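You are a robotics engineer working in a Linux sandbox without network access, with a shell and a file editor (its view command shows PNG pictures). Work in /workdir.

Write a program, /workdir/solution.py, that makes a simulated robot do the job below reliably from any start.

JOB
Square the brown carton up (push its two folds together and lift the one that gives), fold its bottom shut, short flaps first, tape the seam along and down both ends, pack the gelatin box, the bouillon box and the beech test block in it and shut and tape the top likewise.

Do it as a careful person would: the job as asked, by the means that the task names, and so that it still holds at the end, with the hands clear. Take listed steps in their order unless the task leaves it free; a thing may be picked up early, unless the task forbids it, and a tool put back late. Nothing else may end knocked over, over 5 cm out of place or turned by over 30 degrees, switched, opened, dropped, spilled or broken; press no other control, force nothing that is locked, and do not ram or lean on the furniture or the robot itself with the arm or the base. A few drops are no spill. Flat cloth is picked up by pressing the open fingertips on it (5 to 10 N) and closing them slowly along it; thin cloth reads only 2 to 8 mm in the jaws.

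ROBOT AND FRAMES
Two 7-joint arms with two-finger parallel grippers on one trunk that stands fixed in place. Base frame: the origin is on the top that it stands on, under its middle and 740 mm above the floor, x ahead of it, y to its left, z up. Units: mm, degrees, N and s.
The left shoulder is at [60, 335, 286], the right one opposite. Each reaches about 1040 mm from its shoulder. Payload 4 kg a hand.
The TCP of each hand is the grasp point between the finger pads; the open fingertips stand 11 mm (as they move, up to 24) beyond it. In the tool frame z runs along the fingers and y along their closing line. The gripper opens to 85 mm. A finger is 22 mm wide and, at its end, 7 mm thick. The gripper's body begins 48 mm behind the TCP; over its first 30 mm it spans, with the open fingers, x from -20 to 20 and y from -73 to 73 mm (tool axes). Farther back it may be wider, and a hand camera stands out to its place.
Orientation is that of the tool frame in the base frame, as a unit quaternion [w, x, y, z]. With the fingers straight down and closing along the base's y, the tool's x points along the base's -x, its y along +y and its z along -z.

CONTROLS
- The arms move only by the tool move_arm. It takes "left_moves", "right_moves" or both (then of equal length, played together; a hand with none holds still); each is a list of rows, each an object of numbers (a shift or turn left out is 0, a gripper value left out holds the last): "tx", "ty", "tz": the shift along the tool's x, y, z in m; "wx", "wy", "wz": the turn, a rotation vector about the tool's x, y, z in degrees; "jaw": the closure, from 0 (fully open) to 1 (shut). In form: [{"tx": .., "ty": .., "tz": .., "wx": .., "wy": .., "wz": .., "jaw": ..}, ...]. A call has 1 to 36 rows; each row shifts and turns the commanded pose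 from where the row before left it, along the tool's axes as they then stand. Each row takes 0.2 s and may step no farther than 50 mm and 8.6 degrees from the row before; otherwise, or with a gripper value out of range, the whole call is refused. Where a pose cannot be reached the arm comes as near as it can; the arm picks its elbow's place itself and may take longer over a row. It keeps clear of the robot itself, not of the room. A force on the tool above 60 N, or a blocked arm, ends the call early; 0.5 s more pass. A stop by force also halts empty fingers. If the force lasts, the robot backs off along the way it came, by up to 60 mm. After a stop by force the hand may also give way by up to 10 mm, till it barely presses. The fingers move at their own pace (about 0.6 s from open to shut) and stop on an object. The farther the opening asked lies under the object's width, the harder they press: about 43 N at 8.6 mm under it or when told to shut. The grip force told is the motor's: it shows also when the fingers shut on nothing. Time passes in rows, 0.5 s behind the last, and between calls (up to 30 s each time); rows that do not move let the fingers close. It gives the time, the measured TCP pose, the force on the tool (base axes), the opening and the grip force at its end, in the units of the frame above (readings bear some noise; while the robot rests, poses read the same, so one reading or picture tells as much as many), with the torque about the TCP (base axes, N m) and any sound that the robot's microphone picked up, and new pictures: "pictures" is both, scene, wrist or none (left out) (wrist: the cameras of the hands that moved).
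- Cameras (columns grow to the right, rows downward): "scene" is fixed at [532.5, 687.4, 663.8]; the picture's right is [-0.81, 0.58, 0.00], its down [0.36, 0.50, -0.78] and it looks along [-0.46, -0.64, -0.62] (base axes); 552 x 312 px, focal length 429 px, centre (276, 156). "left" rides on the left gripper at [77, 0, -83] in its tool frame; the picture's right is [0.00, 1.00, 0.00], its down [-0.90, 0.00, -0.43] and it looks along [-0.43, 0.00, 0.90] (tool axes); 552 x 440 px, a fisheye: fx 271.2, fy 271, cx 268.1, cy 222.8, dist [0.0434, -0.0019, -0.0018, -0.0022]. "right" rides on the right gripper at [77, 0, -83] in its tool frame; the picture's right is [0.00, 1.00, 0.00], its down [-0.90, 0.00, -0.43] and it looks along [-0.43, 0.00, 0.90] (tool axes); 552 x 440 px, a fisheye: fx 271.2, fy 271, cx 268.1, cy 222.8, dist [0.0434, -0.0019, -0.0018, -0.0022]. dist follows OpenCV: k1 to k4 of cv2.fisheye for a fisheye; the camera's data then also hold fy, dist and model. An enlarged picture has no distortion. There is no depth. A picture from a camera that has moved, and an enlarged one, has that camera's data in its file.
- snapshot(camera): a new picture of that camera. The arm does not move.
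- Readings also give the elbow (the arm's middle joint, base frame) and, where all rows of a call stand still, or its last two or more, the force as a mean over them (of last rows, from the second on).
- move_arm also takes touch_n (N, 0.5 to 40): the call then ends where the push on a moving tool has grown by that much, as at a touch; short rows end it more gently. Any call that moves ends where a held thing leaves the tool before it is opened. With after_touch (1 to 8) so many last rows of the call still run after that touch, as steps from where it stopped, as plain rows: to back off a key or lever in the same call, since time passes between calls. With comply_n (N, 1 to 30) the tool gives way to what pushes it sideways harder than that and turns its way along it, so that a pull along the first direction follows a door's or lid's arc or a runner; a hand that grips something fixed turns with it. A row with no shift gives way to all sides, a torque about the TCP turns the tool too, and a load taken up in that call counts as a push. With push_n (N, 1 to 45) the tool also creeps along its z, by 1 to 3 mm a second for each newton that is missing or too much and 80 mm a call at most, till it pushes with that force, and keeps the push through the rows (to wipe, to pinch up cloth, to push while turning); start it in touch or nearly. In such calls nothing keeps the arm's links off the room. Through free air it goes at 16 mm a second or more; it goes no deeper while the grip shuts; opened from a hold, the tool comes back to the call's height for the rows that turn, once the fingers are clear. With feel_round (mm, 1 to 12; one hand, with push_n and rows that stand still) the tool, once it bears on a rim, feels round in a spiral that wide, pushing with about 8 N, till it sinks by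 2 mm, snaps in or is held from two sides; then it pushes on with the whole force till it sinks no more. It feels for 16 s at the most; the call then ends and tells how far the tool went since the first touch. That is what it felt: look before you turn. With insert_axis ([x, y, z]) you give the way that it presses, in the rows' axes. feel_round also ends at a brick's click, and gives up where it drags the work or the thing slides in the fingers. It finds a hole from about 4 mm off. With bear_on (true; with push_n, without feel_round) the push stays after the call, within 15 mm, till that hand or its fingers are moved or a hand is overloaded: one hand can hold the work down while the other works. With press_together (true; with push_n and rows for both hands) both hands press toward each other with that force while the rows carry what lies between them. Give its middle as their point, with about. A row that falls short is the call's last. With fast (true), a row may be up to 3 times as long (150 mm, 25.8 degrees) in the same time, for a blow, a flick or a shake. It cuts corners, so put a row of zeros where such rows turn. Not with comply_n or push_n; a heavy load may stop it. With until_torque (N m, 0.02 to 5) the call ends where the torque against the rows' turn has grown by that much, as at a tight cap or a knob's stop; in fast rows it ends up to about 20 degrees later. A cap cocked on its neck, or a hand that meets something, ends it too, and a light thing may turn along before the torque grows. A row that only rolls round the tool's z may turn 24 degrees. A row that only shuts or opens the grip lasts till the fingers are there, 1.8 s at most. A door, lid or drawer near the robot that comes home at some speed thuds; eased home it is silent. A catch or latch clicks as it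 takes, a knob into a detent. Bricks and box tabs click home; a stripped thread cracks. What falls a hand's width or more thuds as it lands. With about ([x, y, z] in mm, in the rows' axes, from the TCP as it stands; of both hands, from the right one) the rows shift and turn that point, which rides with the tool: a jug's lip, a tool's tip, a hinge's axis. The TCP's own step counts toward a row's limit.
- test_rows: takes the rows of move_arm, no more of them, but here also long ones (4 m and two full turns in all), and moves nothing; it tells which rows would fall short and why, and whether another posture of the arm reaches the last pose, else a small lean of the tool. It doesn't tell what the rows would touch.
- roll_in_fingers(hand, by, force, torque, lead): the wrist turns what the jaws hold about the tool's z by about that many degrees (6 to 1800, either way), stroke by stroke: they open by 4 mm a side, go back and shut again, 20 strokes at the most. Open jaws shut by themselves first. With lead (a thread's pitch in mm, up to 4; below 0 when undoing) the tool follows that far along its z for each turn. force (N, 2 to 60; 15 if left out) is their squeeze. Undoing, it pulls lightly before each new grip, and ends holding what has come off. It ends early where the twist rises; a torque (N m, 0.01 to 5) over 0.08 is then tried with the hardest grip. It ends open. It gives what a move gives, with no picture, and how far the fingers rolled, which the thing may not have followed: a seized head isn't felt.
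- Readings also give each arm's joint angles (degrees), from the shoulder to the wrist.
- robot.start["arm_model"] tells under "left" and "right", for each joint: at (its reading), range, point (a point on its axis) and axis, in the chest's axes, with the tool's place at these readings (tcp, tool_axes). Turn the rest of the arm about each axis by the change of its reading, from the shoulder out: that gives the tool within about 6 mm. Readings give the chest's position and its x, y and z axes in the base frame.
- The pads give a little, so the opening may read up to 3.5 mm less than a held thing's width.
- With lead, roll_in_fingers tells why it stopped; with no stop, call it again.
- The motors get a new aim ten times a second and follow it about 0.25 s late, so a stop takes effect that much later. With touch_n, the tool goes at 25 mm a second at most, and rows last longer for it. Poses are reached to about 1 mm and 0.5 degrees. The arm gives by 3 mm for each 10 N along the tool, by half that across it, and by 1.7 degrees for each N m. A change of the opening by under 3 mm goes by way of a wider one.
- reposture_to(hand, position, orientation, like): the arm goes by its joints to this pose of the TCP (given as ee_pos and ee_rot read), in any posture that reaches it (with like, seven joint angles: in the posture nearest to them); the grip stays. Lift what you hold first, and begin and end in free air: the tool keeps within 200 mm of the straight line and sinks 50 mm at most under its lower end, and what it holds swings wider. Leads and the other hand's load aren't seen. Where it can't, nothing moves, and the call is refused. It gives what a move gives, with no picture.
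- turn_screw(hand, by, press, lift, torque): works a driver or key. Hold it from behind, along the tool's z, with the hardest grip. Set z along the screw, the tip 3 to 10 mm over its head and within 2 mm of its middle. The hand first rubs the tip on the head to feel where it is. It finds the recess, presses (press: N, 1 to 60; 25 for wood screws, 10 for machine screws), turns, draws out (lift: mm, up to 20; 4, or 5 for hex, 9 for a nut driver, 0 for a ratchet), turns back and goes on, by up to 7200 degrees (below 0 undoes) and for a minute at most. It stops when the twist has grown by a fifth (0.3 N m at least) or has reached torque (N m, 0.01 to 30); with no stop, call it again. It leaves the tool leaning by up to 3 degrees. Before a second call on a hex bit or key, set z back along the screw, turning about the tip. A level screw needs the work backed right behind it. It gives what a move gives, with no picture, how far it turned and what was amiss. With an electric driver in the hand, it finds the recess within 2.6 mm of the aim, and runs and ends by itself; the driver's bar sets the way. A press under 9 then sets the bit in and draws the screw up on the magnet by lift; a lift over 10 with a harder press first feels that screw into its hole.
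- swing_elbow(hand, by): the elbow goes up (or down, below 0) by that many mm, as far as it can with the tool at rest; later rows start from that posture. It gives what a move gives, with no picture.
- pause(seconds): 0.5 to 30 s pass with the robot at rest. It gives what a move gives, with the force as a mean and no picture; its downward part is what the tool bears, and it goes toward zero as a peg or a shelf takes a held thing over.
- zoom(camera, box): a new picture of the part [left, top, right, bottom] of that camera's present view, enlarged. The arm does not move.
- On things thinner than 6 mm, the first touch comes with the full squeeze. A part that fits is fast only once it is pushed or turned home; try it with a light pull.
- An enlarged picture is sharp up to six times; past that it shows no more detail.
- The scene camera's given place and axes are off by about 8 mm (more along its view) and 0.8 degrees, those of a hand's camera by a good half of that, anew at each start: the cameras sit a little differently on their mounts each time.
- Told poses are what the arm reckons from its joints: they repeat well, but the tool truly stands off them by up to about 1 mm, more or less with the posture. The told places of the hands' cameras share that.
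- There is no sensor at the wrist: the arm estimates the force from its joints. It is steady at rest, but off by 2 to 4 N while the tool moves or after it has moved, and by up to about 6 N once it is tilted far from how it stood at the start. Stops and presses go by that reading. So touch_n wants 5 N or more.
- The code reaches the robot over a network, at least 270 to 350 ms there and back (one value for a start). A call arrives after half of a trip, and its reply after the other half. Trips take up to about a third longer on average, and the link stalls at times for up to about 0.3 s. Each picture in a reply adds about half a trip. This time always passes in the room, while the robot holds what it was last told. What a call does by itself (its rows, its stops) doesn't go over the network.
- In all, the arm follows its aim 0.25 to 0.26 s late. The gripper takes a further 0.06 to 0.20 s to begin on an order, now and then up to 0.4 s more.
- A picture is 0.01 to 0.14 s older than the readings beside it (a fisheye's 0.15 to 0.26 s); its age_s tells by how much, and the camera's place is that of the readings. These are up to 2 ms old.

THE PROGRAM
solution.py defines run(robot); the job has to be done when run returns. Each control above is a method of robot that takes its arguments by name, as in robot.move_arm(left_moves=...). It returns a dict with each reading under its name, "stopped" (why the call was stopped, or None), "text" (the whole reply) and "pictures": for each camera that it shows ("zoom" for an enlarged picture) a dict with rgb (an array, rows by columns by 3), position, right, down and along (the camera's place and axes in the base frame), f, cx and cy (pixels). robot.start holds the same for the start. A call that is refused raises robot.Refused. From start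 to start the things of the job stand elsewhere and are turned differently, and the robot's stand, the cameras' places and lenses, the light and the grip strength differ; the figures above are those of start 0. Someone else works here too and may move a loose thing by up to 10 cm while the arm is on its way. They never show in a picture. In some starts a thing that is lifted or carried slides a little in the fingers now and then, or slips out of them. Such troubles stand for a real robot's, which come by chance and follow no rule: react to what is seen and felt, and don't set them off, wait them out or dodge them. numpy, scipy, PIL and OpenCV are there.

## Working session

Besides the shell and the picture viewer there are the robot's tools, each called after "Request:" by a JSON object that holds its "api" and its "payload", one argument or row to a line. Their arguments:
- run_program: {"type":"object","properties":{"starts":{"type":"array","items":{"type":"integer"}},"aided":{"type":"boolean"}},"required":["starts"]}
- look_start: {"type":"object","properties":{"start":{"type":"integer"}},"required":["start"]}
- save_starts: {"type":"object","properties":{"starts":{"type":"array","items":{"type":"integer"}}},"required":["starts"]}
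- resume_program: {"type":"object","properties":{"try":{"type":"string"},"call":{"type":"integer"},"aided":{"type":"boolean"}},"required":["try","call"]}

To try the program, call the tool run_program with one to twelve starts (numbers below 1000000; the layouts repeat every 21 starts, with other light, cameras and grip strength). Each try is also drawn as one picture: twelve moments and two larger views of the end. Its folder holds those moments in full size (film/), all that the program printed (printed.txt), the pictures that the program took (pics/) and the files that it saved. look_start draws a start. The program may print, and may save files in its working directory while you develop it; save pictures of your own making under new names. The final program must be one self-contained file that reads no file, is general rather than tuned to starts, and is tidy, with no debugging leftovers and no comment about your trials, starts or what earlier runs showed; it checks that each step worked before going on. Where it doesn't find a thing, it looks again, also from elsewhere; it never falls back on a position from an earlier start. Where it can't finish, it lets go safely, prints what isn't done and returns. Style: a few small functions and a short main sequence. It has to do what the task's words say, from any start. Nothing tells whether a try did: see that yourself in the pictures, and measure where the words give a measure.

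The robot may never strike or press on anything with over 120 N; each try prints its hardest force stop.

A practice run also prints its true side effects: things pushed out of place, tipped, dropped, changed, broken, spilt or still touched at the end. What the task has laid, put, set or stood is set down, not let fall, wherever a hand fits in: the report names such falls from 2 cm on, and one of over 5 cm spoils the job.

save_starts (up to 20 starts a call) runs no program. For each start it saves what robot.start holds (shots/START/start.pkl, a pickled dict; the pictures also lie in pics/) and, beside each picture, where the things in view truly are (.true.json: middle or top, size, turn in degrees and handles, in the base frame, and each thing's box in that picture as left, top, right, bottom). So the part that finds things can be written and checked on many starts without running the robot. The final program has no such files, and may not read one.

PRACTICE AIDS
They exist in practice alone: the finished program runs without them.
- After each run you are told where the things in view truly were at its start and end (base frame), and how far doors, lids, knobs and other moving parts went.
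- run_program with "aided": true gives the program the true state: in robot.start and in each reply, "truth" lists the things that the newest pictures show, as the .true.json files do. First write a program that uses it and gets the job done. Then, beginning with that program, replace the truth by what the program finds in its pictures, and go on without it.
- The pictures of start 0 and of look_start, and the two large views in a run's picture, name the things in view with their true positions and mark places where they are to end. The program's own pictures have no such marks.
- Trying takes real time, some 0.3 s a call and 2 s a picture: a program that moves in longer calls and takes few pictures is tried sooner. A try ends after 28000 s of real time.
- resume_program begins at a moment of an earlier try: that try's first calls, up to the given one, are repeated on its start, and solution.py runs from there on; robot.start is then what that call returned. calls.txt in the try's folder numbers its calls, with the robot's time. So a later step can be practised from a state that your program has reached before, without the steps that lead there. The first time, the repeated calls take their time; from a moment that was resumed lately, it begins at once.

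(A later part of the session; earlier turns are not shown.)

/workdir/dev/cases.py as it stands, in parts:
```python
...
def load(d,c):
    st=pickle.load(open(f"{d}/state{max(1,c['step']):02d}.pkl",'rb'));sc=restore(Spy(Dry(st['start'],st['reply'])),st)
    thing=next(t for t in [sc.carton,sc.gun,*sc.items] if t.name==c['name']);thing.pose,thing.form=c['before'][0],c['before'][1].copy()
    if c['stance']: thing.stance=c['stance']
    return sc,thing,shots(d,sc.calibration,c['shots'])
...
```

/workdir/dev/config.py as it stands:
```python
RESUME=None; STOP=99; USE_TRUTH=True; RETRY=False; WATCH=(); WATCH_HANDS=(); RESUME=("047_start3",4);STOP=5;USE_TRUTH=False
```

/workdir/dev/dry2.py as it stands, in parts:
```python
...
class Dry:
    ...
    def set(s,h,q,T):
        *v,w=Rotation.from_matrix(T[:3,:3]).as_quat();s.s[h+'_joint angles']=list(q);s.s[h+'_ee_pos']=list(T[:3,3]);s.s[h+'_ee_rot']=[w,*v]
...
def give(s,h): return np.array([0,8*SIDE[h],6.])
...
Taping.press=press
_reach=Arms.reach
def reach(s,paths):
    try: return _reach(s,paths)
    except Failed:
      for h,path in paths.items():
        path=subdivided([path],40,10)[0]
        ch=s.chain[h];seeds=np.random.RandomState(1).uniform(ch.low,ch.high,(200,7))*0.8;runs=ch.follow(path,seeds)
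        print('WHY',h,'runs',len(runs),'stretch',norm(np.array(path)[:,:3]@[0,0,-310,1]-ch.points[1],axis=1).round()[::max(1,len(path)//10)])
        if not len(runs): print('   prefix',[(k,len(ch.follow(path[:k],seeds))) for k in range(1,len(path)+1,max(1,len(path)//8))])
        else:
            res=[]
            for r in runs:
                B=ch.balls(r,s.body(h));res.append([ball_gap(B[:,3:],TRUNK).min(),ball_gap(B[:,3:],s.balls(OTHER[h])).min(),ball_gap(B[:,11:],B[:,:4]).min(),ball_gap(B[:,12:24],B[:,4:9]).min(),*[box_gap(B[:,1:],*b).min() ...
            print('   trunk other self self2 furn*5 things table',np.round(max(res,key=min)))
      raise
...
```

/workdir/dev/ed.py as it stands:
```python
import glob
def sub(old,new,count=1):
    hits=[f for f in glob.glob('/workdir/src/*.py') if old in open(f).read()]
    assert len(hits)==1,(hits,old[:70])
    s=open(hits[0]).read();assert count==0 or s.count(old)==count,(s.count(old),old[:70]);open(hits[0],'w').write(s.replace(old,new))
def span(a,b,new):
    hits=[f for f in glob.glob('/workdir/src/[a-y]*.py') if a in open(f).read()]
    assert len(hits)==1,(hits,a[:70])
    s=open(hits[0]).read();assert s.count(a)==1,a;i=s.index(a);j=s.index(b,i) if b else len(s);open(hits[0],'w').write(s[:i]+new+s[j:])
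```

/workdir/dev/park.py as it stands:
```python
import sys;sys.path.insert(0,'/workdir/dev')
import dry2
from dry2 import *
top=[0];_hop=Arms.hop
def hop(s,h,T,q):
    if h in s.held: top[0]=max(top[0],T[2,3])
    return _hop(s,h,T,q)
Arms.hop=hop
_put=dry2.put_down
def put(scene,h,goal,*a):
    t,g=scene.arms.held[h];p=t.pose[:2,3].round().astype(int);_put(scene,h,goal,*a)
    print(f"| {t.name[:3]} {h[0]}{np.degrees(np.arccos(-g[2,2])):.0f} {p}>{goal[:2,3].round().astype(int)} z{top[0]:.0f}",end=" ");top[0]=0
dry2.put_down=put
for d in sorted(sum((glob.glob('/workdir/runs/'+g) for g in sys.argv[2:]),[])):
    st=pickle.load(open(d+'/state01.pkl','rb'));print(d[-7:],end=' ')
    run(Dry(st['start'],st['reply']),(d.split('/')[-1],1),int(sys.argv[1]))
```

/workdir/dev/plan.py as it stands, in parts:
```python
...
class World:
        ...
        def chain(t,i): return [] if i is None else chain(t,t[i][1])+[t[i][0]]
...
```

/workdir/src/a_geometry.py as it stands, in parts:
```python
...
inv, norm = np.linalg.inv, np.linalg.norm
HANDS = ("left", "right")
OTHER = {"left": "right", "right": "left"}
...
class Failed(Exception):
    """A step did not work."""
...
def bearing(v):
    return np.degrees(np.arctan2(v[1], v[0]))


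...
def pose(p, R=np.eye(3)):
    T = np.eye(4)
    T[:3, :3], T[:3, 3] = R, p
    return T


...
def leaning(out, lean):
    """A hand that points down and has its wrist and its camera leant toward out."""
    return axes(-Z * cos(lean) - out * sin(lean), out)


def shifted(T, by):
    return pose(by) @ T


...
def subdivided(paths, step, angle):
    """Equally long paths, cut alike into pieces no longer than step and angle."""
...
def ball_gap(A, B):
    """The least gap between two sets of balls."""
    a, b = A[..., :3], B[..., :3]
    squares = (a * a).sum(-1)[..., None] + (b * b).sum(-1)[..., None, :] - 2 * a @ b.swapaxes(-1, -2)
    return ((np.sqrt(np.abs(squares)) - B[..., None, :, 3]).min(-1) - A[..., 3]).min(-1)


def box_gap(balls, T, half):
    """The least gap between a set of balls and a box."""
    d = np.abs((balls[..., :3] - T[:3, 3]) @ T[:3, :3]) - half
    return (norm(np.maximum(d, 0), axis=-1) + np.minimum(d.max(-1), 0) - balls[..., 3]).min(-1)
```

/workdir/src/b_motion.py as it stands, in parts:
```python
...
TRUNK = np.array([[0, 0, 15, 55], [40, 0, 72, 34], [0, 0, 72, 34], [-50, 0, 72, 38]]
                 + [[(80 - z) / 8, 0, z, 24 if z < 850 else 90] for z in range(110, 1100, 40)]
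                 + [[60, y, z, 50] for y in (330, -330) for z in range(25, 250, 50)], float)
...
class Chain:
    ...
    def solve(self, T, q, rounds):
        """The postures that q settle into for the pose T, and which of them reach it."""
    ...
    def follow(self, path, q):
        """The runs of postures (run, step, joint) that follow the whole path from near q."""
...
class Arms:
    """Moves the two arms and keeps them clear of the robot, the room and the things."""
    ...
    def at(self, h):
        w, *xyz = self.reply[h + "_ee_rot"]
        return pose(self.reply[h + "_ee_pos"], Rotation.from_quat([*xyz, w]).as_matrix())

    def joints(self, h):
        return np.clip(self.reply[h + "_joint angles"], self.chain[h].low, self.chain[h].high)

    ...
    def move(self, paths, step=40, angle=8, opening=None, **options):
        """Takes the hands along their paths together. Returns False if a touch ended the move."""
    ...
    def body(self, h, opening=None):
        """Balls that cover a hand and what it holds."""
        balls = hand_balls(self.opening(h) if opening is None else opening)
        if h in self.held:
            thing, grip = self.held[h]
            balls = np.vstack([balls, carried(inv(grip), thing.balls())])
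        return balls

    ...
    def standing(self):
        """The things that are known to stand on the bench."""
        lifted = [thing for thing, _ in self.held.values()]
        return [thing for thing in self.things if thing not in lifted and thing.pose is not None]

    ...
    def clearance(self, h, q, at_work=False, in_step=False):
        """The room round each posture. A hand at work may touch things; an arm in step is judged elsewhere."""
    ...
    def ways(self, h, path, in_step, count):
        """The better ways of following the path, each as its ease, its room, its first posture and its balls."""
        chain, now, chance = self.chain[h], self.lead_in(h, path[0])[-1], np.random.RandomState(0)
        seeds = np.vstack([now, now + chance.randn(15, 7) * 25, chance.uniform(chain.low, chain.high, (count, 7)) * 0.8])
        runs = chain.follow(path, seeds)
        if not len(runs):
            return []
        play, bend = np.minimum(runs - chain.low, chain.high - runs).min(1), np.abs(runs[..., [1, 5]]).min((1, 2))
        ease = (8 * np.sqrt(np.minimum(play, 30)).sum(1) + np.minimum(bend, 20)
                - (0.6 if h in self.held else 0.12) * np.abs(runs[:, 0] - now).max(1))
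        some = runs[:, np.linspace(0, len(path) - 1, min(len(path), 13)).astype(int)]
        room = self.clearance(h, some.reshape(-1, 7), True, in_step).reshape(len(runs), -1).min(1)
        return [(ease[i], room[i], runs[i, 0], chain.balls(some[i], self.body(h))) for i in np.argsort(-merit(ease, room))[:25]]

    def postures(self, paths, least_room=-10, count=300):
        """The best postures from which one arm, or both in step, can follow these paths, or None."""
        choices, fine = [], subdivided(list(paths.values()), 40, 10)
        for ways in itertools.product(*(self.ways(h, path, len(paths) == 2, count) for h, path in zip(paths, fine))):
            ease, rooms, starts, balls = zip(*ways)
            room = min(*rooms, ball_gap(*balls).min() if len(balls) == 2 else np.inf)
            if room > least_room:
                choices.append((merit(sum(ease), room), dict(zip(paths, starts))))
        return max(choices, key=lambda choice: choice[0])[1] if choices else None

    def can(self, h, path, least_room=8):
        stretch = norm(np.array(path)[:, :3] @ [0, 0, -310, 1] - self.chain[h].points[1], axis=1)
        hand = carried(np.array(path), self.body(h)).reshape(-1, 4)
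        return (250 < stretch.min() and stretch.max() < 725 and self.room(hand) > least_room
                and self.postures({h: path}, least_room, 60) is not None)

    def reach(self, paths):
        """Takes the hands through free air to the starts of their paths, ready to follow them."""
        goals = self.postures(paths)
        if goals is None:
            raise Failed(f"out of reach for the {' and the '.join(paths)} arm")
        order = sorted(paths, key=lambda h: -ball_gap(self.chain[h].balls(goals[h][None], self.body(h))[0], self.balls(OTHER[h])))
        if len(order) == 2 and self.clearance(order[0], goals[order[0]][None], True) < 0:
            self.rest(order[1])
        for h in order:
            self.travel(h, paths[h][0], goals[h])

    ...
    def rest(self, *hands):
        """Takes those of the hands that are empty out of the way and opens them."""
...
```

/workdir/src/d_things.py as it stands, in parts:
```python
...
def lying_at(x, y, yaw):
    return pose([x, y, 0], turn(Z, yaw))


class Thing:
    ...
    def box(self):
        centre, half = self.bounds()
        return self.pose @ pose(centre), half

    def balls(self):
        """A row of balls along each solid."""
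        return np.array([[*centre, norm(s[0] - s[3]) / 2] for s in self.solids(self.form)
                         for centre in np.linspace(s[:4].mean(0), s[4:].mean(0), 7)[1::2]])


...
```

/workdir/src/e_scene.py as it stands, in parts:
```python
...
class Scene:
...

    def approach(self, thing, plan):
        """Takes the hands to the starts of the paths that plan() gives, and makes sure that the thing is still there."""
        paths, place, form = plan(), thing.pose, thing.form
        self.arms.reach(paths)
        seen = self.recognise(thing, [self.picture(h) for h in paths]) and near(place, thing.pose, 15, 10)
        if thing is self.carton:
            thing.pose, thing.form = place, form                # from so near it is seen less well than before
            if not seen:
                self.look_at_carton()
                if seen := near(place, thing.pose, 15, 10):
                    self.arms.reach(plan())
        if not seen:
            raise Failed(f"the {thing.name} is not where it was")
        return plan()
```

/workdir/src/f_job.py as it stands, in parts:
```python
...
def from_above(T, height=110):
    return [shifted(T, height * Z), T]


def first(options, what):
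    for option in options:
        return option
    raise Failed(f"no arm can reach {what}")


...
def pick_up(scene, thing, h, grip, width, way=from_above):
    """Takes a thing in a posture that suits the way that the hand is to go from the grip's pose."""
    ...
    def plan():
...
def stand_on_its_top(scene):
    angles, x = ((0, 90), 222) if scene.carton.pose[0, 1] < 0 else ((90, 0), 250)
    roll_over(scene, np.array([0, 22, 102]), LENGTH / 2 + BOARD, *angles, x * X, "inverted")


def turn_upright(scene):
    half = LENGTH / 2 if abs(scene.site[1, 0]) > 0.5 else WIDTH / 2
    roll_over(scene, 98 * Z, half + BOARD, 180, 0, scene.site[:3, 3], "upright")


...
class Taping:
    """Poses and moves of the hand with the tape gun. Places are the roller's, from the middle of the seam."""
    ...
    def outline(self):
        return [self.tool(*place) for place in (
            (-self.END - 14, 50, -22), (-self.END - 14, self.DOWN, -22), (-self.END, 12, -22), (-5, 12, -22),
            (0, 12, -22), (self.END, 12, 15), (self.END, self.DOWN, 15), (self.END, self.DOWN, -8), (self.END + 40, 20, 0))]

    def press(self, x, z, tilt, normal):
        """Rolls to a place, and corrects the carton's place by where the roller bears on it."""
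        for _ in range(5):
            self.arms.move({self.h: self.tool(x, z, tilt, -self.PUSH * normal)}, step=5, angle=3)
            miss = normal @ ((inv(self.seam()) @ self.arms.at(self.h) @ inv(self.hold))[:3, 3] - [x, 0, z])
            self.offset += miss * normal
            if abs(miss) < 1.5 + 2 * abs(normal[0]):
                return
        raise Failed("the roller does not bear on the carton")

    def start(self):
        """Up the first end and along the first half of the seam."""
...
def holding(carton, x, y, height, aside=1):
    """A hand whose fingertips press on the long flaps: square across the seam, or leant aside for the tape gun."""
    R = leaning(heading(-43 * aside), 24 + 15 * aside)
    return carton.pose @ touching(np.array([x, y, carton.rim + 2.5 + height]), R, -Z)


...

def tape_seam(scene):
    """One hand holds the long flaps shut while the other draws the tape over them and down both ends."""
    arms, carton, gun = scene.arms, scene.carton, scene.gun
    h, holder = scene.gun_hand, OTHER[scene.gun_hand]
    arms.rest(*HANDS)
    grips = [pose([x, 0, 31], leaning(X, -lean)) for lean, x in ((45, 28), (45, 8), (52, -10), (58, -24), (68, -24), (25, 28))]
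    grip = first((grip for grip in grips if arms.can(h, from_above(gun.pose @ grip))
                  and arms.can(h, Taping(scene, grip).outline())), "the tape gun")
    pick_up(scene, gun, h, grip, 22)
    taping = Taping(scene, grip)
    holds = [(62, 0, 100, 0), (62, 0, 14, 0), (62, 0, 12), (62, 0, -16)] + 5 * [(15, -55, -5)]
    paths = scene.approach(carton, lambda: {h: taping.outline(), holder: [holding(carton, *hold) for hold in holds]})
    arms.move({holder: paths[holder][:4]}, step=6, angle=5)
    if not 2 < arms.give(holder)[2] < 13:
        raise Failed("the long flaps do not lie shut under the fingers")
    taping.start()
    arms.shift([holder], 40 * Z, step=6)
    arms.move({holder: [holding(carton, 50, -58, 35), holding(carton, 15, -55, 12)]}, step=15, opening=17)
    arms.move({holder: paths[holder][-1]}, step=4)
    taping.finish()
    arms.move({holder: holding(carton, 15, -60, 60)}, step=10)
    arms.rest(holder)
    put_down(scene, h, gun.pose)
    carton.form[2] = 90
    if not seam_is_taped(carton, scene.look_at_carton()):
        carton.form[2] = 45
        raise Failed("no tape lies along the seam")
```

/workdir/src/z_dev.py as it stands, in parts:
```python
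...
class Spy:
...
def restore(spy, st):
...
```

```bash
cd /workdir && cat > /tmp/e.py <<'EOF'
import sys;sys.path.insert(0,'/workdir/dev')
from ed import *
sub('''        runs = chain.follow(path, seeds)
        if not len(runs):
            return []''','''        runs = chain.follow(path, seeds if count else self.joints(h)[None])
        if not len(runs):
            return []''')
sub('''"""The better ways of following the path, each as its ease, its room, its first posture and its balls."""''',
'''"""The better ways of following the path, each as its ease, its room, its first posture and its balls.

        It tries count postures by chance. With a count of 0 it tries only the present one.
        """''')
span('    def postures(self','            ease, rooms, starts','''    def postures(self, paths, least_room=-10, count=300, staying=None):
        """The best postures from which one arm, or both in step, can follow these paths, or None."""
        choices, fine = [], dict(zip(paths, subdivided(list(paths.values()), 40, 10)))
        for ways in itertools.product(*(self.ways(h, fine[h], len(paths) == 2, count * (h != staying)) for h in paths)):
''')
span('    def reach(self, paths):','        if len(order) == 2','''    def reach(self, paths, staying=None):
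        """Takes the hands, but for one that is staying, through free air to the starts of their paths."""
        goals = self.postures(paths, staying=staying)
        if goals is None:
            raise Failed(f"out of reach for the {' and the '.join(paths)} arm")
        order = sorted(set(paths) - {staying},
                       key=lambda h: -ball_gap(self.chain[h].balls(goals[h][None], self.body(h))[0], self.balls(OTHER[h])))
''')
span('def tape_seam(scene):','    taping.start()','''def hold_flaps_shut(scene, h):
    """Presses both long flaps down with the open fingers. Returns the places that the hand is to hold them at."""
    arms, carton = scene.arms, scene.carton
    holds = [(62, 0, 100, 0), (62, 0, 14, 0), (62, 0, 12), (62, 0, -16), (15, -55, -5)]
    path = scene.approach(carton, lambda: {h: [holding(carton, *hold) for hold in holds]})[h]
    arms.move({h: path[:4]}, step=6, angle=5)
    if not 2 < arms.give(h)[2] < 13:
        raise Failed("the long flaps do not lie shut under the fingers")
    return path[3:]


def tape_seam(scene):
    """One hand holds the long flaps shut while the other draws the tape over them and down both ends."""
    arms, carton, gun = scene.arms, scene.carton, scene.gun
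    h, holder = scene.gun_hand, OTHER[scene.gun_hand]
    arms.rest(*HANDS)
    grips = [pose([x, 0, 31], leaning(X, -lean)) for lean, x in ((45, 28), (45, 8), (52, -10), (58, -24), (68, -24), (25, 28))]
    grip = first((grip for grip in grips if arms.can(h, from_above(gun.pose @ grip))
                  and arms.can(h, Taping(scene, grip).outline())), "the tape gun")
    pick_up(scene, gun, h, grip, 22)
    ahead, beside = hold_flaps_shut(scene, holder)
    taping = Taping(scene, grip)
    arms.reach({h: taping.outline(), holder: 4 * [ahead] + 5 * [beside]}, staying=holder)
''')
sub('arms.move({holder: paths[holder][-1]}, step=4)','arms.move({holder: beside}, step=4)')
EOF
python3 /tmp/e.py; sed -i 's/def reach(s,paths):/def reach(s,paths,**k):/; s/_reach(s,paths)/_reach(s,paths,**k)/' dev/dry2.py; export OMP_NUM_THREADS=1; (python3 dev/park.py 99 036_start2 036_start0 > /tmp/p1.txt & python3 dev/park.py 99 036_start14 036_start3; wait; cat /tmp/p1.txt) | sed -E 's/\| (gel|bou|bee) [^|]*//g'
```

```text
start14 
   trunk other self self2 furn*5 things table [101. -43.  75. 113. 226. 225. 348. 436. 123. 238. 224.]
WHY left runs 125 stretch [480. 480. 480. 480. 458. 438. 438. 438. 438. 438.]
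   trunk other self self2 furn*5 things table [ 39. 140. 168. 171. 349. 547. 385. 498. 160. 103. 224.]
FAILED 10 tape the bottom Failed('out of reach for the right and the left arm')
reached 10 call 175 clock 479 real 22
_start3 | tap l45 [-247  502]>[-247  502] z475 | tap l45 [-247  502]>[-247  502] z438 reached 18 call 346 clock 938 real 37
_start0 | tap l45 [178 533]>[178 533] z432 | tap l45 [178 533]>[178 533] z437 reached 18 call 350 clock 946 real 31
_start2 
   trunk other self self2 furn*5 things table [101. -43.  75. 113. 219. 223. 352. 438. 173. 237. 224.]
WHY left runs 125 stretch [480. 480. 480. 480. 458. 438. 438. 438. 438. 438.]
   trunk other self self2 furn*5 things table [ 39. 139. 173. 200. 349. 548. 389. 506. 192. 114. 224.]
FAILED 10 tape the bottom Failed('out of reach for the right and the left arm')
reached 10 call 178 clock 485 real 17
```

```bash
cd /workdir && cat > /tmp/e.py <<'EOF'
import sys;sys.path.insert(0,'/workdir/dev')
from ed import *
sub('seeds if count else self.joints(h)[None]','seeds')
sub('''its first posture and its balls.

        It tries count postures by chance. With a count of 0 it tries only the present one.
        """''','its first posture and its balls."""')
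span('    def postures(self','            ease, rooms, starts','''    def postures(self, paths, least_room=-10, count=300):
        """The best postures from which one arm, or both in step, can follow these paths, or None."""
        choices, fine = [], subdivided(list(paths.values()), 40, 10)
        for ways in itertools.product(*(self.ways(h, path, len(paths) == 2, count) for h, path in zip(paths, fine))):
''')
span('    def reach(self, paths, staying=None):','        if len(order) == 2','''    def reach(self, paths):
        """Takes the hands through free air to the starts of their paths, ready to follow them."""
        goals = self.postures(paths)
        if goals is None:
            raise Failed(f"out of reach for the {' and the '.join(paths)} arm")
        order = sorted(paths, key=lambda h: -ball_gap(self.chain[h].balls(goals[h][None], self.body(h))[0], self.balls(OTHER[h])))
''')
span('def hold_flaps_shut(scene, h):','    taping.start()','''def tape_seam(scene):
    """One hand holds the long flaps shut while the other draws the tape over them and down both ends."""
    arms, carton, gun = scene.arms, scene.carton, scene.gun
    h, holder = scene.gun_hand, OTHER[scene.gun_hand]
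    arms.rest(*HANDS)
    grips = [pose([x, 0, 31], leaning(X, -lean)) for lean, x in ((45, 28), (45, 8), (52, -10), (58, -24), (68, -24), (25, 28))]
    grip = first((grip for grip in grips if arms.can(h, from_above(gun.pose @ grip))
                  and arms.can(h, Taping(scene, grip).outline())), "the tape gun")
    pick_up(scene, gun, h, grip, 22)
    taping = Taping(scene, grip)
    holds = [(62, 0, 100, 0), (62, 0, 14, 0), (62, 0, 12)] + 5 * [(62, 0, -16)] + 5 * [(15, -55, -5)]
    paths = scene.approach(carton, lambda: {h: taping.way_in() + taping.outline(),
                                            holder: [holding(carton, *hold) for hold in holds]})
    arms.move({holder: paths[holder][:4]}, step=6, angle=5)
    if not 2 < arms.give(holder)[2] < 13:
        raise Failed("the long flaps do not lie shut under the fingers")
    arms.move({h: taping.way_in()}, step=15)
''')
sub('''    def press(self, x, z, tilt, normal):''','''    def way_in(self):
        """The gun waits beside the carton while the other hand shuts the flaps."""
        return [shifted(self.outline()[0], self.carton.pose[:3, :2] @ by) for by in 3 * [(40, 125)] + [(12, 60)]]

    def press(self, x, z, tilt, normal):''')
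EOF
python3 /tmp/e.py; export OMP_NUM_THREADS=1; (python3 dev/park.py 99 036_start2 036_start0 > /tmp/p1.txt & python3 dev/park.py 99 036_start14 036_start3; wait; cat /tmp/p1.txt) | sed -E 's/\| (gel|bou|bee) [^|]*//g'
```

```text
start14 
   prefix [(1, 0), (5, 0), (9, 0), (13, 0), (17, 0), (21, 0), (25, 0), (29, 0), (33, 0)]
WHY left runs 96 stretch [559. 530. 517. 508. 489. 480. 480. 458. 438. 438.]
   trunk other self self2 furn*5 things table [ 39. 140. 169. 155. 322. 542. 379. 489. 155. 105. 224.]
FAILED 10 tape the bottom Failed('out of reach for the right and the left arm')
reached 10 call 173 clock 467 real 17
_start3 
reached 10 call 170 clock 465 real 13
_start0 
reached 10 call 175 clock 486 real 12
_start2 
   prefix [(1, 0), (5, 0), (9, 0), (13, 0), (17, 0), (21, 0), (25, 0), (29, 0), (33, 0)]
WHY left runs 96 stretch [557. 528. 516. 507. 489. 480. 480. 458. 438. 438.]
   trunk other self self2 furn*5 things table [ 39. 139. 173. 163. 317. 543. 384. 495. 184. 113. 224.]
FAILED 10 tape the bottom Failed('out of reach for the right and the left arm')
reached 10 call 174 clock 473 real 14
```

```bash
cd /workdir && cat /tmp/p1.txt | sed -E 's/.*\| (gel|bou|bee) //g'; cat > /tmp/t.py <<'EOF'
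import sys;sys.path.insert(0,'/workdir/dev')
from dry2 import *
for d,G in (('runs/036_start2',(68,-24)),('runs/036_start0',(45,28))):
  st=pickle.load(open(f'{d}/state01.pkl','rb'));scene=restore(Spy(Dry(st['start'],st['reply'])),st);arms=scene.arms;carton=scene.carton;gun=scene.gun;h=scene.gun_hand;o=OTHER[h]
  for it in scene.items: arms.things.remove(it)
  arms.rest(*HANDS);carton.pose=scene.site;carton.form=np.array([90.,90,45])
  for carton.stance in ('inverted','upright'):
    grip=pose([G[1],0,31],leaning(X,-G[0]));O=Taping(scene,grip).outline();arms.held[h]=gun,grip;out=[]
    V=arms.ways(o,[holding(carton,62,0,z,0) for z in (100,14)],True,100)
    for by in ((0,0,0),(40,125,0),(70,125,0),(100,125,0),(40,125,-40),(0,90,-60),(0,120,-70),(0,150,-90),(60,150,-40)):
        P=shifted(O[0],carton.pose[:3,:3]@by);W=arms.ways(h,[P],True,200)
        out.append(f"{by}:{norm(P[:3]@[0,0,-310,1]-arms.chain[h].points[1]):.0f}/{max([min(v[1],w[1],ball_gap(v[3],w[3][:1]).min()) for v in V for w in W] or [-99]):.0f}".replace(' ',''))
    print(d[-2:],carton.stance[:3],*out)
EOF
OMP_NUM_THREADS=1 python3 /tmp/t.py
```

```text
l20 [ 262 -198]>[ -48 -208] z145 FAILED 10 tape the bottom NameError("name 'beside' is not defined")
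reached 10 call 175 clock 486 real 12
l35 [118 230]>[240 368] z145 WHY right runs 0 stretch [756. 746. 719. 657. 667. 614. 537. 450. 408. 386. 450.]
   prefix [(1, 0), (5, 0), (9, 0), (13, 0), (17, 0), (21, 0), (25, 0), (29, 0), (33, 0)]
WHY left runs 96 stretch [557. 528. 516. 507. 489. 480. 480. 458. 438. 438.]
   trunk other self self2 furn*5 things table [ 39. 139. 173. 163. 317. 543. 384. 495. 184. 113. 224.]
FAILED 10 tape the bottom Failed('out of reach for the right and the left arm')
reached 10 call 174 clock 473 real 14
t2 inv (0,0,0):719/-54 (40,125,0):756/-99 (70,125,0):739/-99 (100,125,0):724/-99 (40,125,-40):731/-99 (0,90,-60):724/-38 (0,120,-70):735/-99 (0,150,-90):742/-99 (60,150,-40):735/-99
t2 upr (0,0,0):673/15 (40,125,0):712/5 (70,125,0):695/31 (100,125,0):678/50 (40,125,-40):690/-1 (0,90,-60):685/-20 (0,120,-70):697/-26 (0,150,-90):706/-28 (60,150,-40):694/8
t0 inv (0,0,0):424/52 (40,125,0):394/51 (70,125,0):406/78 (100,125,0):420/80 (40,125,-40):358/46 (0,90,-60):335/-5 (0,120,-70):317/4 (0,150,-90):292/24 (60,150,-40):362/74
t0 upr (0,0,0):365/46 (40,125,0):329/41 (70,125,0):343/69 (100,125,0):359/80 (40,125,-40):295/37 (0,90,-60):272/-12 (0,120,-70):253/-4 (0,150,-90):227/-99 (60,150,-40):300/66
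```

```bash
cd /workdir && sed -i 's/arms.move({holder: beside}, step=4)/arms.move({holder: paths[holder][-1]}, step=4)/' src/f_job.py && sed -i 's/for by in (.*/for by in ((35,50,10),(70,95,10),(130,140,0),(170,150,0),(220,160,0),(130,170,0),(170,180,0),(260,130,0)):/' /tmp/t.py; OMP_NUM_THREADS=1 python3 /tmp/t.py
```

```text
t2 inv (35,50,10):727/-99 (70,95,10):730/-99 (130,140,0):719/-99 (170,150,0):708/-99 (220,160,0):696/-99 (130,170,0):737/-99 (170,180,0):727/-99 (260,130,0):664/27
t2 upr (35,50,10):680/17 (70,95,10):683/32 (130,140,0):673/64 (170,150,0):661/55 (220,160,0):648/46 (130,170,0):692/36 (170,180,0):681/27 (260,130,0):613/28
t0 inv (35,50,10):422/46 (70,95,10):421/74 (130,140,0):433/71 (170,150,0):454/57 (220,160,0):485/57 (130,170,0):429/94 (170,180,0):452/84 (260,130,0):516/27
t0 upr (35,50,10):360/37 (70,95,10):359/64 (130,140,0):374/71 (170,150,0):399/57 (220,160,0):434/57 (130,170,0):370/94 (170,180,0):396/84 (260,130,0):468/27
```

```bash
cd /workdir && cat > /tmp/t.py <<'EOF'
import sys;sys.path.insert(0,'/workdir/dev')
from dry2 import *
d='runs/036_start2'
st=pickle.load(open(f'{d}/state01.pkl','rb'));scene=restore(Spy(Dry(st['start'],st['reply'])),st);arms=scene.arms;carton=scene.carton;gun=scene.gun;h=scene.gun_hand;o=OTHER[h]
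for it in scene.items: arms.things.remove(it)
arms.rest(*HANDS);carton.form=np.array([90.,90,45]);ch=arms.chain[h]
for yaw in eval(sys.argv[1]):
 for y in (-130,-88,-40,0,45,88,130):
  carton.pose=lying_at(245,y,yaw);line=[]
  for G in ((45,28),(58,-24),(68,-24)):
   out=[]
   for carton.stance in ('inverted','upright'):
    grip=pose([G[1],0,31],leaning(X,-G[0]));O=Taping(scene,grip).outline();arms.held[h]=gun,grip
    H=[holding(carton,*k) for k in 4*[(62,0,-16)]+5*[(15,-55,-5)]]
    F=subdivided([O,H],40,10);W=arms.ways(h,F[0],True,80)
    if not W: out.append('-');continue
    V=arms.ways(o,F[1],True,80)
    c=[(min(v[1],w[1],ball_gap(v[3],w[3]).min()),i) for v in V for i,w in enumerate(W)]
    if not c: out.append('h');continue
    r,i=max(c);run_=ch.follow(F[0],W[i][2][None]);play=np.minimum(run_-ch.low,ch.high-run_).min() if len(run_) else -1
    S=arms.ways(o,[holding(carton,62,0,z,0) for z in (100,14)],True,60)
    out.append(f"{r:.0f},{play:.0f},{max(ball_gap(v[3],W[i][3][:1]).min() for v in S):.0f}")
   line.append('/'.join(out))
  print(yaw,y,*line,sep='  ',flush=True)
EOF
export OMP_NUM_THREADS=1; (timeout 500 python3 /tmp/t.py '(90,0)' > /tmp/p1.txt & timeout 500 python3 /tmp/t.py '(-90,180)'; wait; cat /tmp/p1.txt)
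```

```text
-90  -130  -/-81,1,-62  -/-70,1,29  -/-64,10,44
90  -130  -13,0,93/-  -/-  -/-
90  -88  -51,0,93/-45,0,93  -/-  -/-
90  -40  -/-  -/-  -/-
90  0  -/-  -/-  -/-
90  45  -/-  -/-  -/-
90  88  -/-  -/-  -/-
90  130  -/-  -/-  -/-
0  -130  -/-  -/-  -/-
0  -88  -/-  -/-  -/-
0  -40  -/-  -/-  -/-
0  0  -/-  -/-  -/-
0  45  -/-  -/-  -/-
0  88  -/-  -/-  -/-
0  130  -/-  -/-  -/-Traceback (most recent call last):
  File "/tmp/t.py", line 22, in <module>
    out.append(f"{r:.0f},{play:.0f},{max(ball_gap(v[3],W[i][3][:1]).min() for v in S):.0f}")
                                     ~~~^^^^^^^^^^^^^^^^^^^^^^^^^^^^^^^^^^^^^^^^^^^^^
ValueError: max() iterable argument is empty
```

```bash
cd /workdir && sed -i 's/max(ball_gap(v\[3\],W\[i\]\[3\]\[:1\]).min() for v in S)/max([ball_gap(v[3],W[i][3][:1]).min() for v in S] or [-99])/; s/for y in (-130,-88,-40,0,45,88,130)/for y in eval(sys.argv[2])/' /tmp/t.py; export OMP_NUM_THREADS=1; (timeout 500 python3 /tmp/t.py '(-75,-105,-120)' '(0,45,88)' > /tmp/p1.txt & timeout 500 python3 /tmp/t.py '(-90,)' '(-60,-30,0,20,45,65,88)'; wait; cat /tmp/p1.txt)
```

```text
-90  -60  -24,5,-48/-42,9,-22  -43,3,-49/-44,12,-22  -44,2,-37/-42,15,3
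-90  -30  -9,9,-36/-20,18,-22  -21,3,-51/-19,16,-14  -22,8,-38/-21,12,23
-90  0  -9,10,-36/-9,20,-29  -11,1,-50/-11,19,-12  -11,6,-36/-11,9,36
-90  20  -9,10,-37/-9,21,-25  -11,2,-55/-11,21,-12  -11,11,-41/-11,7,9
-90  45  -9,8,-42/-9,19,-23  -11,4,-65/-11,0,-31  -11,10,-52/-11,8,-3
-90  65  -9,5,-49/-9,18,-23  -11,2,-74/-11,1,-29  -11,7,-63/-11,8,-8
-90  88  -9,0,-60/-9,15,-24  -/-11,1,-30  -11,4,-85/-11,8,-12
-75  0  -/-43,0,-42  -/-20,3,9  -45,0,-18/-11,12,33
-75  45  -/-26,7,-76  -/-11,10,-41  -39,0,-31/-11,18,1
-75  88  -/-33,0,-72  -/-11,4,-66  -/-11,13,-21
-105  0  -9,9,10/-9,16,20  -11,14,6/-11,8,-8  -11,11,-22/-11,8,15
-105  45  -9,0,-75/-9,0,-56  -11,16,17/-11,6,-15  -11,4,-3/-11,2,18
-105  88  -11,15,68/-19,1,-80  -11,5,-66/-19,-1,-25  -11,9,-3/-19,0,18
-120  0  -14,0,-86/-  -41,0,-61/-40,0,72  -42,0,50/-
-120  45  -/-  -33,1,-11/-  -33,0,1/-
-120  88  -/-  -/-  -/-
```

```bash
cd /workdir && cat > /tmp/e.py <<'EOF'
import sys;sys.path.insert(0,'/workdir/dev')
from ed import *
span('    def reach(self, paths):','        order = sorted(paths','''    def best_postures(self, paths):
        goals = self.postures(paths)
        if goals is None:
            raise Failed(f"out of reach for the {' and the '.join(paths)} arm")
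        return goals

    def reach(self, paths, like=None):
        """Takes the hands through free air to the starts of their paths, in the best postures or like those given."""
        like = like or self.best_postures(paths)
        goals = {h: self.chain[h].solve(path[0], like[h][None], 40)[0][0] for h, path in paths.items()}
''')
sub('''            room = min(*rooms, ball_gap(*balls).min() if len(balls) == 2 else np.inf)
''','''            room = min([*rooms, *(ball_gap(arm[:, :12], other).min() for arm, other in itertools.permutations(balls, 2))])
''')
sub('def approach(self, thing, plan):','def approach(self, thing, plan, like=None):')
sub('        self.arms.reach(paths)\n        seen','        self.arms.reach(paths, like)\n        seen')
sub('self.arms.reach(plan())','self.arms.reach(plan(), like)')
span('    def way_in(self):','    def press(','')
span('    taping = Taping(scene, grip)\n    holds','    taping.start()','''    taping, ahead, beside = Taping(scene, grip), (62, 0, -16), (15, -55, -5)
    postures = arms.best_postures({h: taping.outline(), holder: [holding(carton, *hold) for hold in 4 * [ahead] + 5 * [beside]]})
    holds = [(62, 0, 100, 0), (62, 0, 14, 0), (62, 0, 12), ahead]
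    arms.move(scene.approach(carton, lambda: {holder: [holding(carton, *hold) for hold in holds]}, postures), step=6, angle=5)
    if not 2 < arms.give(holder)[2] < 13:
        raise Failed("the long flaps do not lie shut under the fingers")
    arms.reach({h: taping.outline()}, postures)
''')
sub('arms.move({holder: paths[holder][-1]}, step=4)','arms.move({holder: holding(carton, *beside)}, step=4)')
EOF
python3 /tmp/e.py; sed -i 's/def reach(s,paths,\*\*k):/def reach(s,paths):/; s/_reach(s,paths,\*\*k)/_reach(s,paths)/; s/Arms.reach/Arms.best_postures/' dev/dry2.py
cat > /tmp/t.py <<'EOF'
import sys;sys.path.insert(0,'/workdir/dev')
import dry2
from dry2 import *
rec=[]
def bp(s,paths):
    g=s.postures(paths)
    if g is None: raise Failed('x')
    F=subdivided(list(paths.values()),40,10)
    if len(paths)==2:
        R=[s.chain[h].follow(f,g[h][None])[0] for h,f in zip(paths,F)];B=[s.chain[h].balls(r,s.body(h)) for h,r in zip(paths,R)]
        rec.append("%d/%d"%(min([s.clearance(h,r,True,True).min() for h,r in zip(paths,R)]+[ball_gap(a[:,:12],b).min() for a,b in (B,B[::-1])]),min(np.minimum(r-s.chain[h].low,s.chain[h].high-r).min() for h,r in zip(paths,R))))
    return g
Arms.best_postures=bp
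for x,y in eval(sys.argv[2]):
  st=pickle.load(open(f'runs/{sys.argv[1]}/state01.pkl','rb'));scene=restore(Spy(Dry(st['start'],st['reply'])),st);arms=scene.arms;carton=scene.carton
  for it in scene.items: arms.things.remove(it)
  scene.site=lying_at(x,y,bearing(scene.site[:3,0]));carton.pose=scene.site;carton.form=np.array([90.,0,0]);carton.stance='inverted';print(x,y,end=' ')
  for f in (fold_flaps,tape_seam,turn_upright,spread_long_flaps,fold_flaps,tape_seam):
    rec.clear()
    try: f(scene)
    except Failed as e: rec.append('FAIL');arms.held.clear()
    if f is turn_upright: carton.stance='upright';carton.form=np.array([90.,0,0])
    print('|',f.__name__[:4],*rec,end=' ',flush=True)
  print()
EOF
export OMP_NUM_THREADS=1; (timeout 550 python3 /tmp/t.py 036_start14 '((236,88),(236,60),(236,30),(236,0))' > /tmp/p1.txt & timeout 550 python3 /tmp/t.py 036_start14 '((265,88),(265,60),(265,30),(265,0))'; wait; cat /tmp/p1.txt)
```

```text
265 88 | fold 36/13 40/17 | tape FAIL | turn -1/11 | spre 4/12 | fold 36/7 -21/9 | tape 18/8 
265 60 | fold 36/16 38/15 | tape 6/4 | turn FAIL | spre 1/16 | fold 35/9 -25/13 | tape 26/12 
265 30 | fold 36/19 35/17 | tape 15/1 | turn FAIL | spre -2/21 | fold 36/12 FAIL | tape 12/14 
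265 0 | fold 36/20 32/28 | tape 11/3 | turn FAIL | spre -6/26 | fold 36/15 FAIL | tape 2/4 
236 88 | fold 36/9 50/15 | tape 28/5 | turn -3/6 | spre 31/11 | fold 35/3 4/8 | tape 31/14 
236 60 | fold 36/12 35/17 | tape 45/2 | turn -6/6 | spre 27/15 | fold 36/6 1/12 | tape 41/17 
236 30 | fold 36/16 18/19 | tape 37/6 | turn FAIL | spre 24/20 | fold 36/9 -2/17 | tape 25/19 
236 0 | fold 36/18 11/29 | tape 4/9 | turn FAIL | spre 17/25 | fold 36/12 -12/22 | tape 3/17 
```

```bash
cd /workdir && python3 - <<'EOF'
import pickle,glob
for r in ('036_start2','036_start14'):
    st=pickle.load(open(f'runs/{r}/state01.pkl','rb'));print({k:v for k,v in st['truth']['carton leaflet'].items()})
EOF
cat > /tmp/t2.py <<'EOF'
import sys;sys.path.insert(0,'/workdir/dev')
from dry2 import *
def bp(s,paths):
    g=s.postures(paths,-80)
    F=subdivided(list(paths.values()),40,10)
    if len(paths)==2 and g:
        R=[s.chain[h].follow(f,g[h][None])[0] for h,f in zip(paths,F)];BB=[s.chain[h].balls(r,s.body(h)) for h,r in zip(paths,R)]
        for h,B,O,r in zip(paths,BB,BB[::-1],R):
            print(' ',h[0],np.round([ball_gap(B[:,3:],TRUNK).min(),ball_gap(B[:,:12],O).min(),ball_gap(B[:,11:],B[:,:4]).min(),ball_gap(B[:,12:24],B[:,4:9]).min(),*[box_gap(B[:,1:],*b).min() for b in s.furniture[::4]],min(box_gap(B[:,1:12],*b).min() for b in [t.box() for t in s.standing()]),(B[:,:12,2]-B[:,:12,3]).min()]).astype(int),np.minimum(r-s.chain[h].low,s.chain[h].high-r).min(0).astype(int))
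    if not g: raise Failed('x')
    return g
Arms.best_postures=bp
for x,y in eval(sys.argv[2]):
  st=pickle.load(open(f'runs/{sys.argv[1]}/state01.pkl','rb'));scene=restore(Spy(Dry(st['start'],st['reply'])),st);arms=scene.arms;carton=scene.carton
  for it in scene.items: arms.things.remove(it)
  carton.pose=lying_at(x,y,bearing(scene.site[:3,0]));carton.form=np.array([90.,90,90]);carton.stance='inverted';print(x,y,'trunk other self self2 wall board things table')
  try: turn_upright(scene)
  except Failed: print(' fail')
EOF
export OMP_NUM_THREADS=1; python3 /tmp/t2.py 036_start14 '((236,88),(236,60),(236,30),(236,110),(260,60))'; python3 /tmp/t2.py 036_start0 '((230,-88),(255,-69),(215,-105))'
```

```text
{'name': 'carton leaflet', 'centre': [514.0, -6.0, 133.0], 'size': [420.0, 193.0, 265.0], 'yaw': -89.0, 'tilt': 0, 'foot_top_z': [0.0, 265.0], 'n': 19}
{'name': 'carton leaflet', 'centre': [484.0, 3.0, 133.0], 'size': [420.0, 193.0, 265.0], 'yaw': -98.0, 'tilt': 0, 'foot_top_z': [0.0, 265.0], 'n': 19}
236 88 trunk other self self2 wall board things table
  l [ 61 367 119 134 118  91 144  39] [119  47 152  16  18  21  94]
  r [107 496 107 225 128  15  -4  39] [130  32 132   6  35  62  88]
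236 60 trunk other self self2 wall board things table
  l [ 63 373 117 130 115  90 165  39] [123  47 151  15  23  20  89]
  r [ 90 496 108 218 122  15  -7  39] [128  35 136   6  31  58  89]
236 30 trunk other self self2 wall board things table
  l [ 62 374 122 138 122  87 193  39] [124  45 151  14  25  22  89]
  r [ 75 470 108 205 112  15  -7  39] [128  40 143   6  31  52  86]
236 110 trunk other self self2 wall board things table
  l [ 64 349 118 135 119  91 128  39] [116  48 153  17  15  21  96]
  r [115 495 107 230 133  15   8  39] [132  29 129   6  38  64  86]
260 60 trunk other self self2 wall board things table
  l [ 86 374 125 135 119  79 172  39] [124  48 153  16  23  21  93]
  r [110 496 112 214 118  15  -6  39] [130  38 137   7  33  56  91]
230 -88 trunk other self self2 wall board things table
  l [119 426  91 229 435 293  78  39] [140  33 130   2  50  67  71]
  r [ 57 332 107 146 419 394 169  39] [123  47 154  10  22  26  89]
255 -69 trunk other self self2 wall board things table
  l [118 426  98 237 430 287  78  39] [133  32 126   4  37  72  89]
  r [ 81 337 117 150 422 394 187  39] [126  47 152  10  26  27  90]
215 -105 trunk other self self2 wall board things table
  l [115 426  87 233 436 294  86  39] [140  31 122   2  56  70  63]
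  r [ 41 316 101 143 416 388 154  39] [120  47 156   9  19  25  89]
```

```bash
cd /workdir; wc -l src/*.py; ls runs | tail -20; cat dev/all.sh; cat dev/mk.sh
```

```text
  121 src/a_geometry.py
  344 src/b_motion.py
  107 src/c_vision.py
   98 src/d_things.py
  216 src/e_scene.py
  475 src/f_job.py
   60 src/g_main.py
  105 src/z_dev.py
 1526 total
042_start11
042_start13
042_start15
042_start17
042_start18
042_start4
042_start5
042_start6
042_start7
042_start8
043_start0
044_start0
045_start0
046_start0
047_start0
047_start12
047_start2
047_start3
048_start0
049_start3
#!/bin/bash
# all.sh STOP : dry run of every layout
cd /workdir; export OMP_NUM_THREADS=1
(timeout 560 python3 -u dev/park.py ${1:-99} '036*' '042_start[14]' 2>&1 | grep -v -e WHY -e prefix -e 'trunk other' > /tmp/p1.txt & timeout 560 python3 -u dev/park.py ${1:-99} '042_start1?' '042_start[5-8]' 2>&1 | grep -v -e WHY -e prefix -e 'trunk other' > /tmp/p2.txt; wait); cat /tmp/p1.txt /tmp/p2.txt | sed -E 's/ +/ /g; s/\[ /[/g; s/tap (l|r)([0-9]+) [^z]*z/tap \1\2 z/g; s/>\[(198 -111|263 -113|230 -41)\]//g; s/ z(14.|24.)//g'
#!/bin/bash
# mk.sh 'RESUME=..;STOP=..'  -> development build
cd /workdir; echo "RESUME=None; STOP=99; USE_TRUTH=True; RETRY=False; WATCH=(); WATCH_HANDS=(); $1" > dev/config.py; cat src/*.py > solution.py; python3 -m py_compile solution.py
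```

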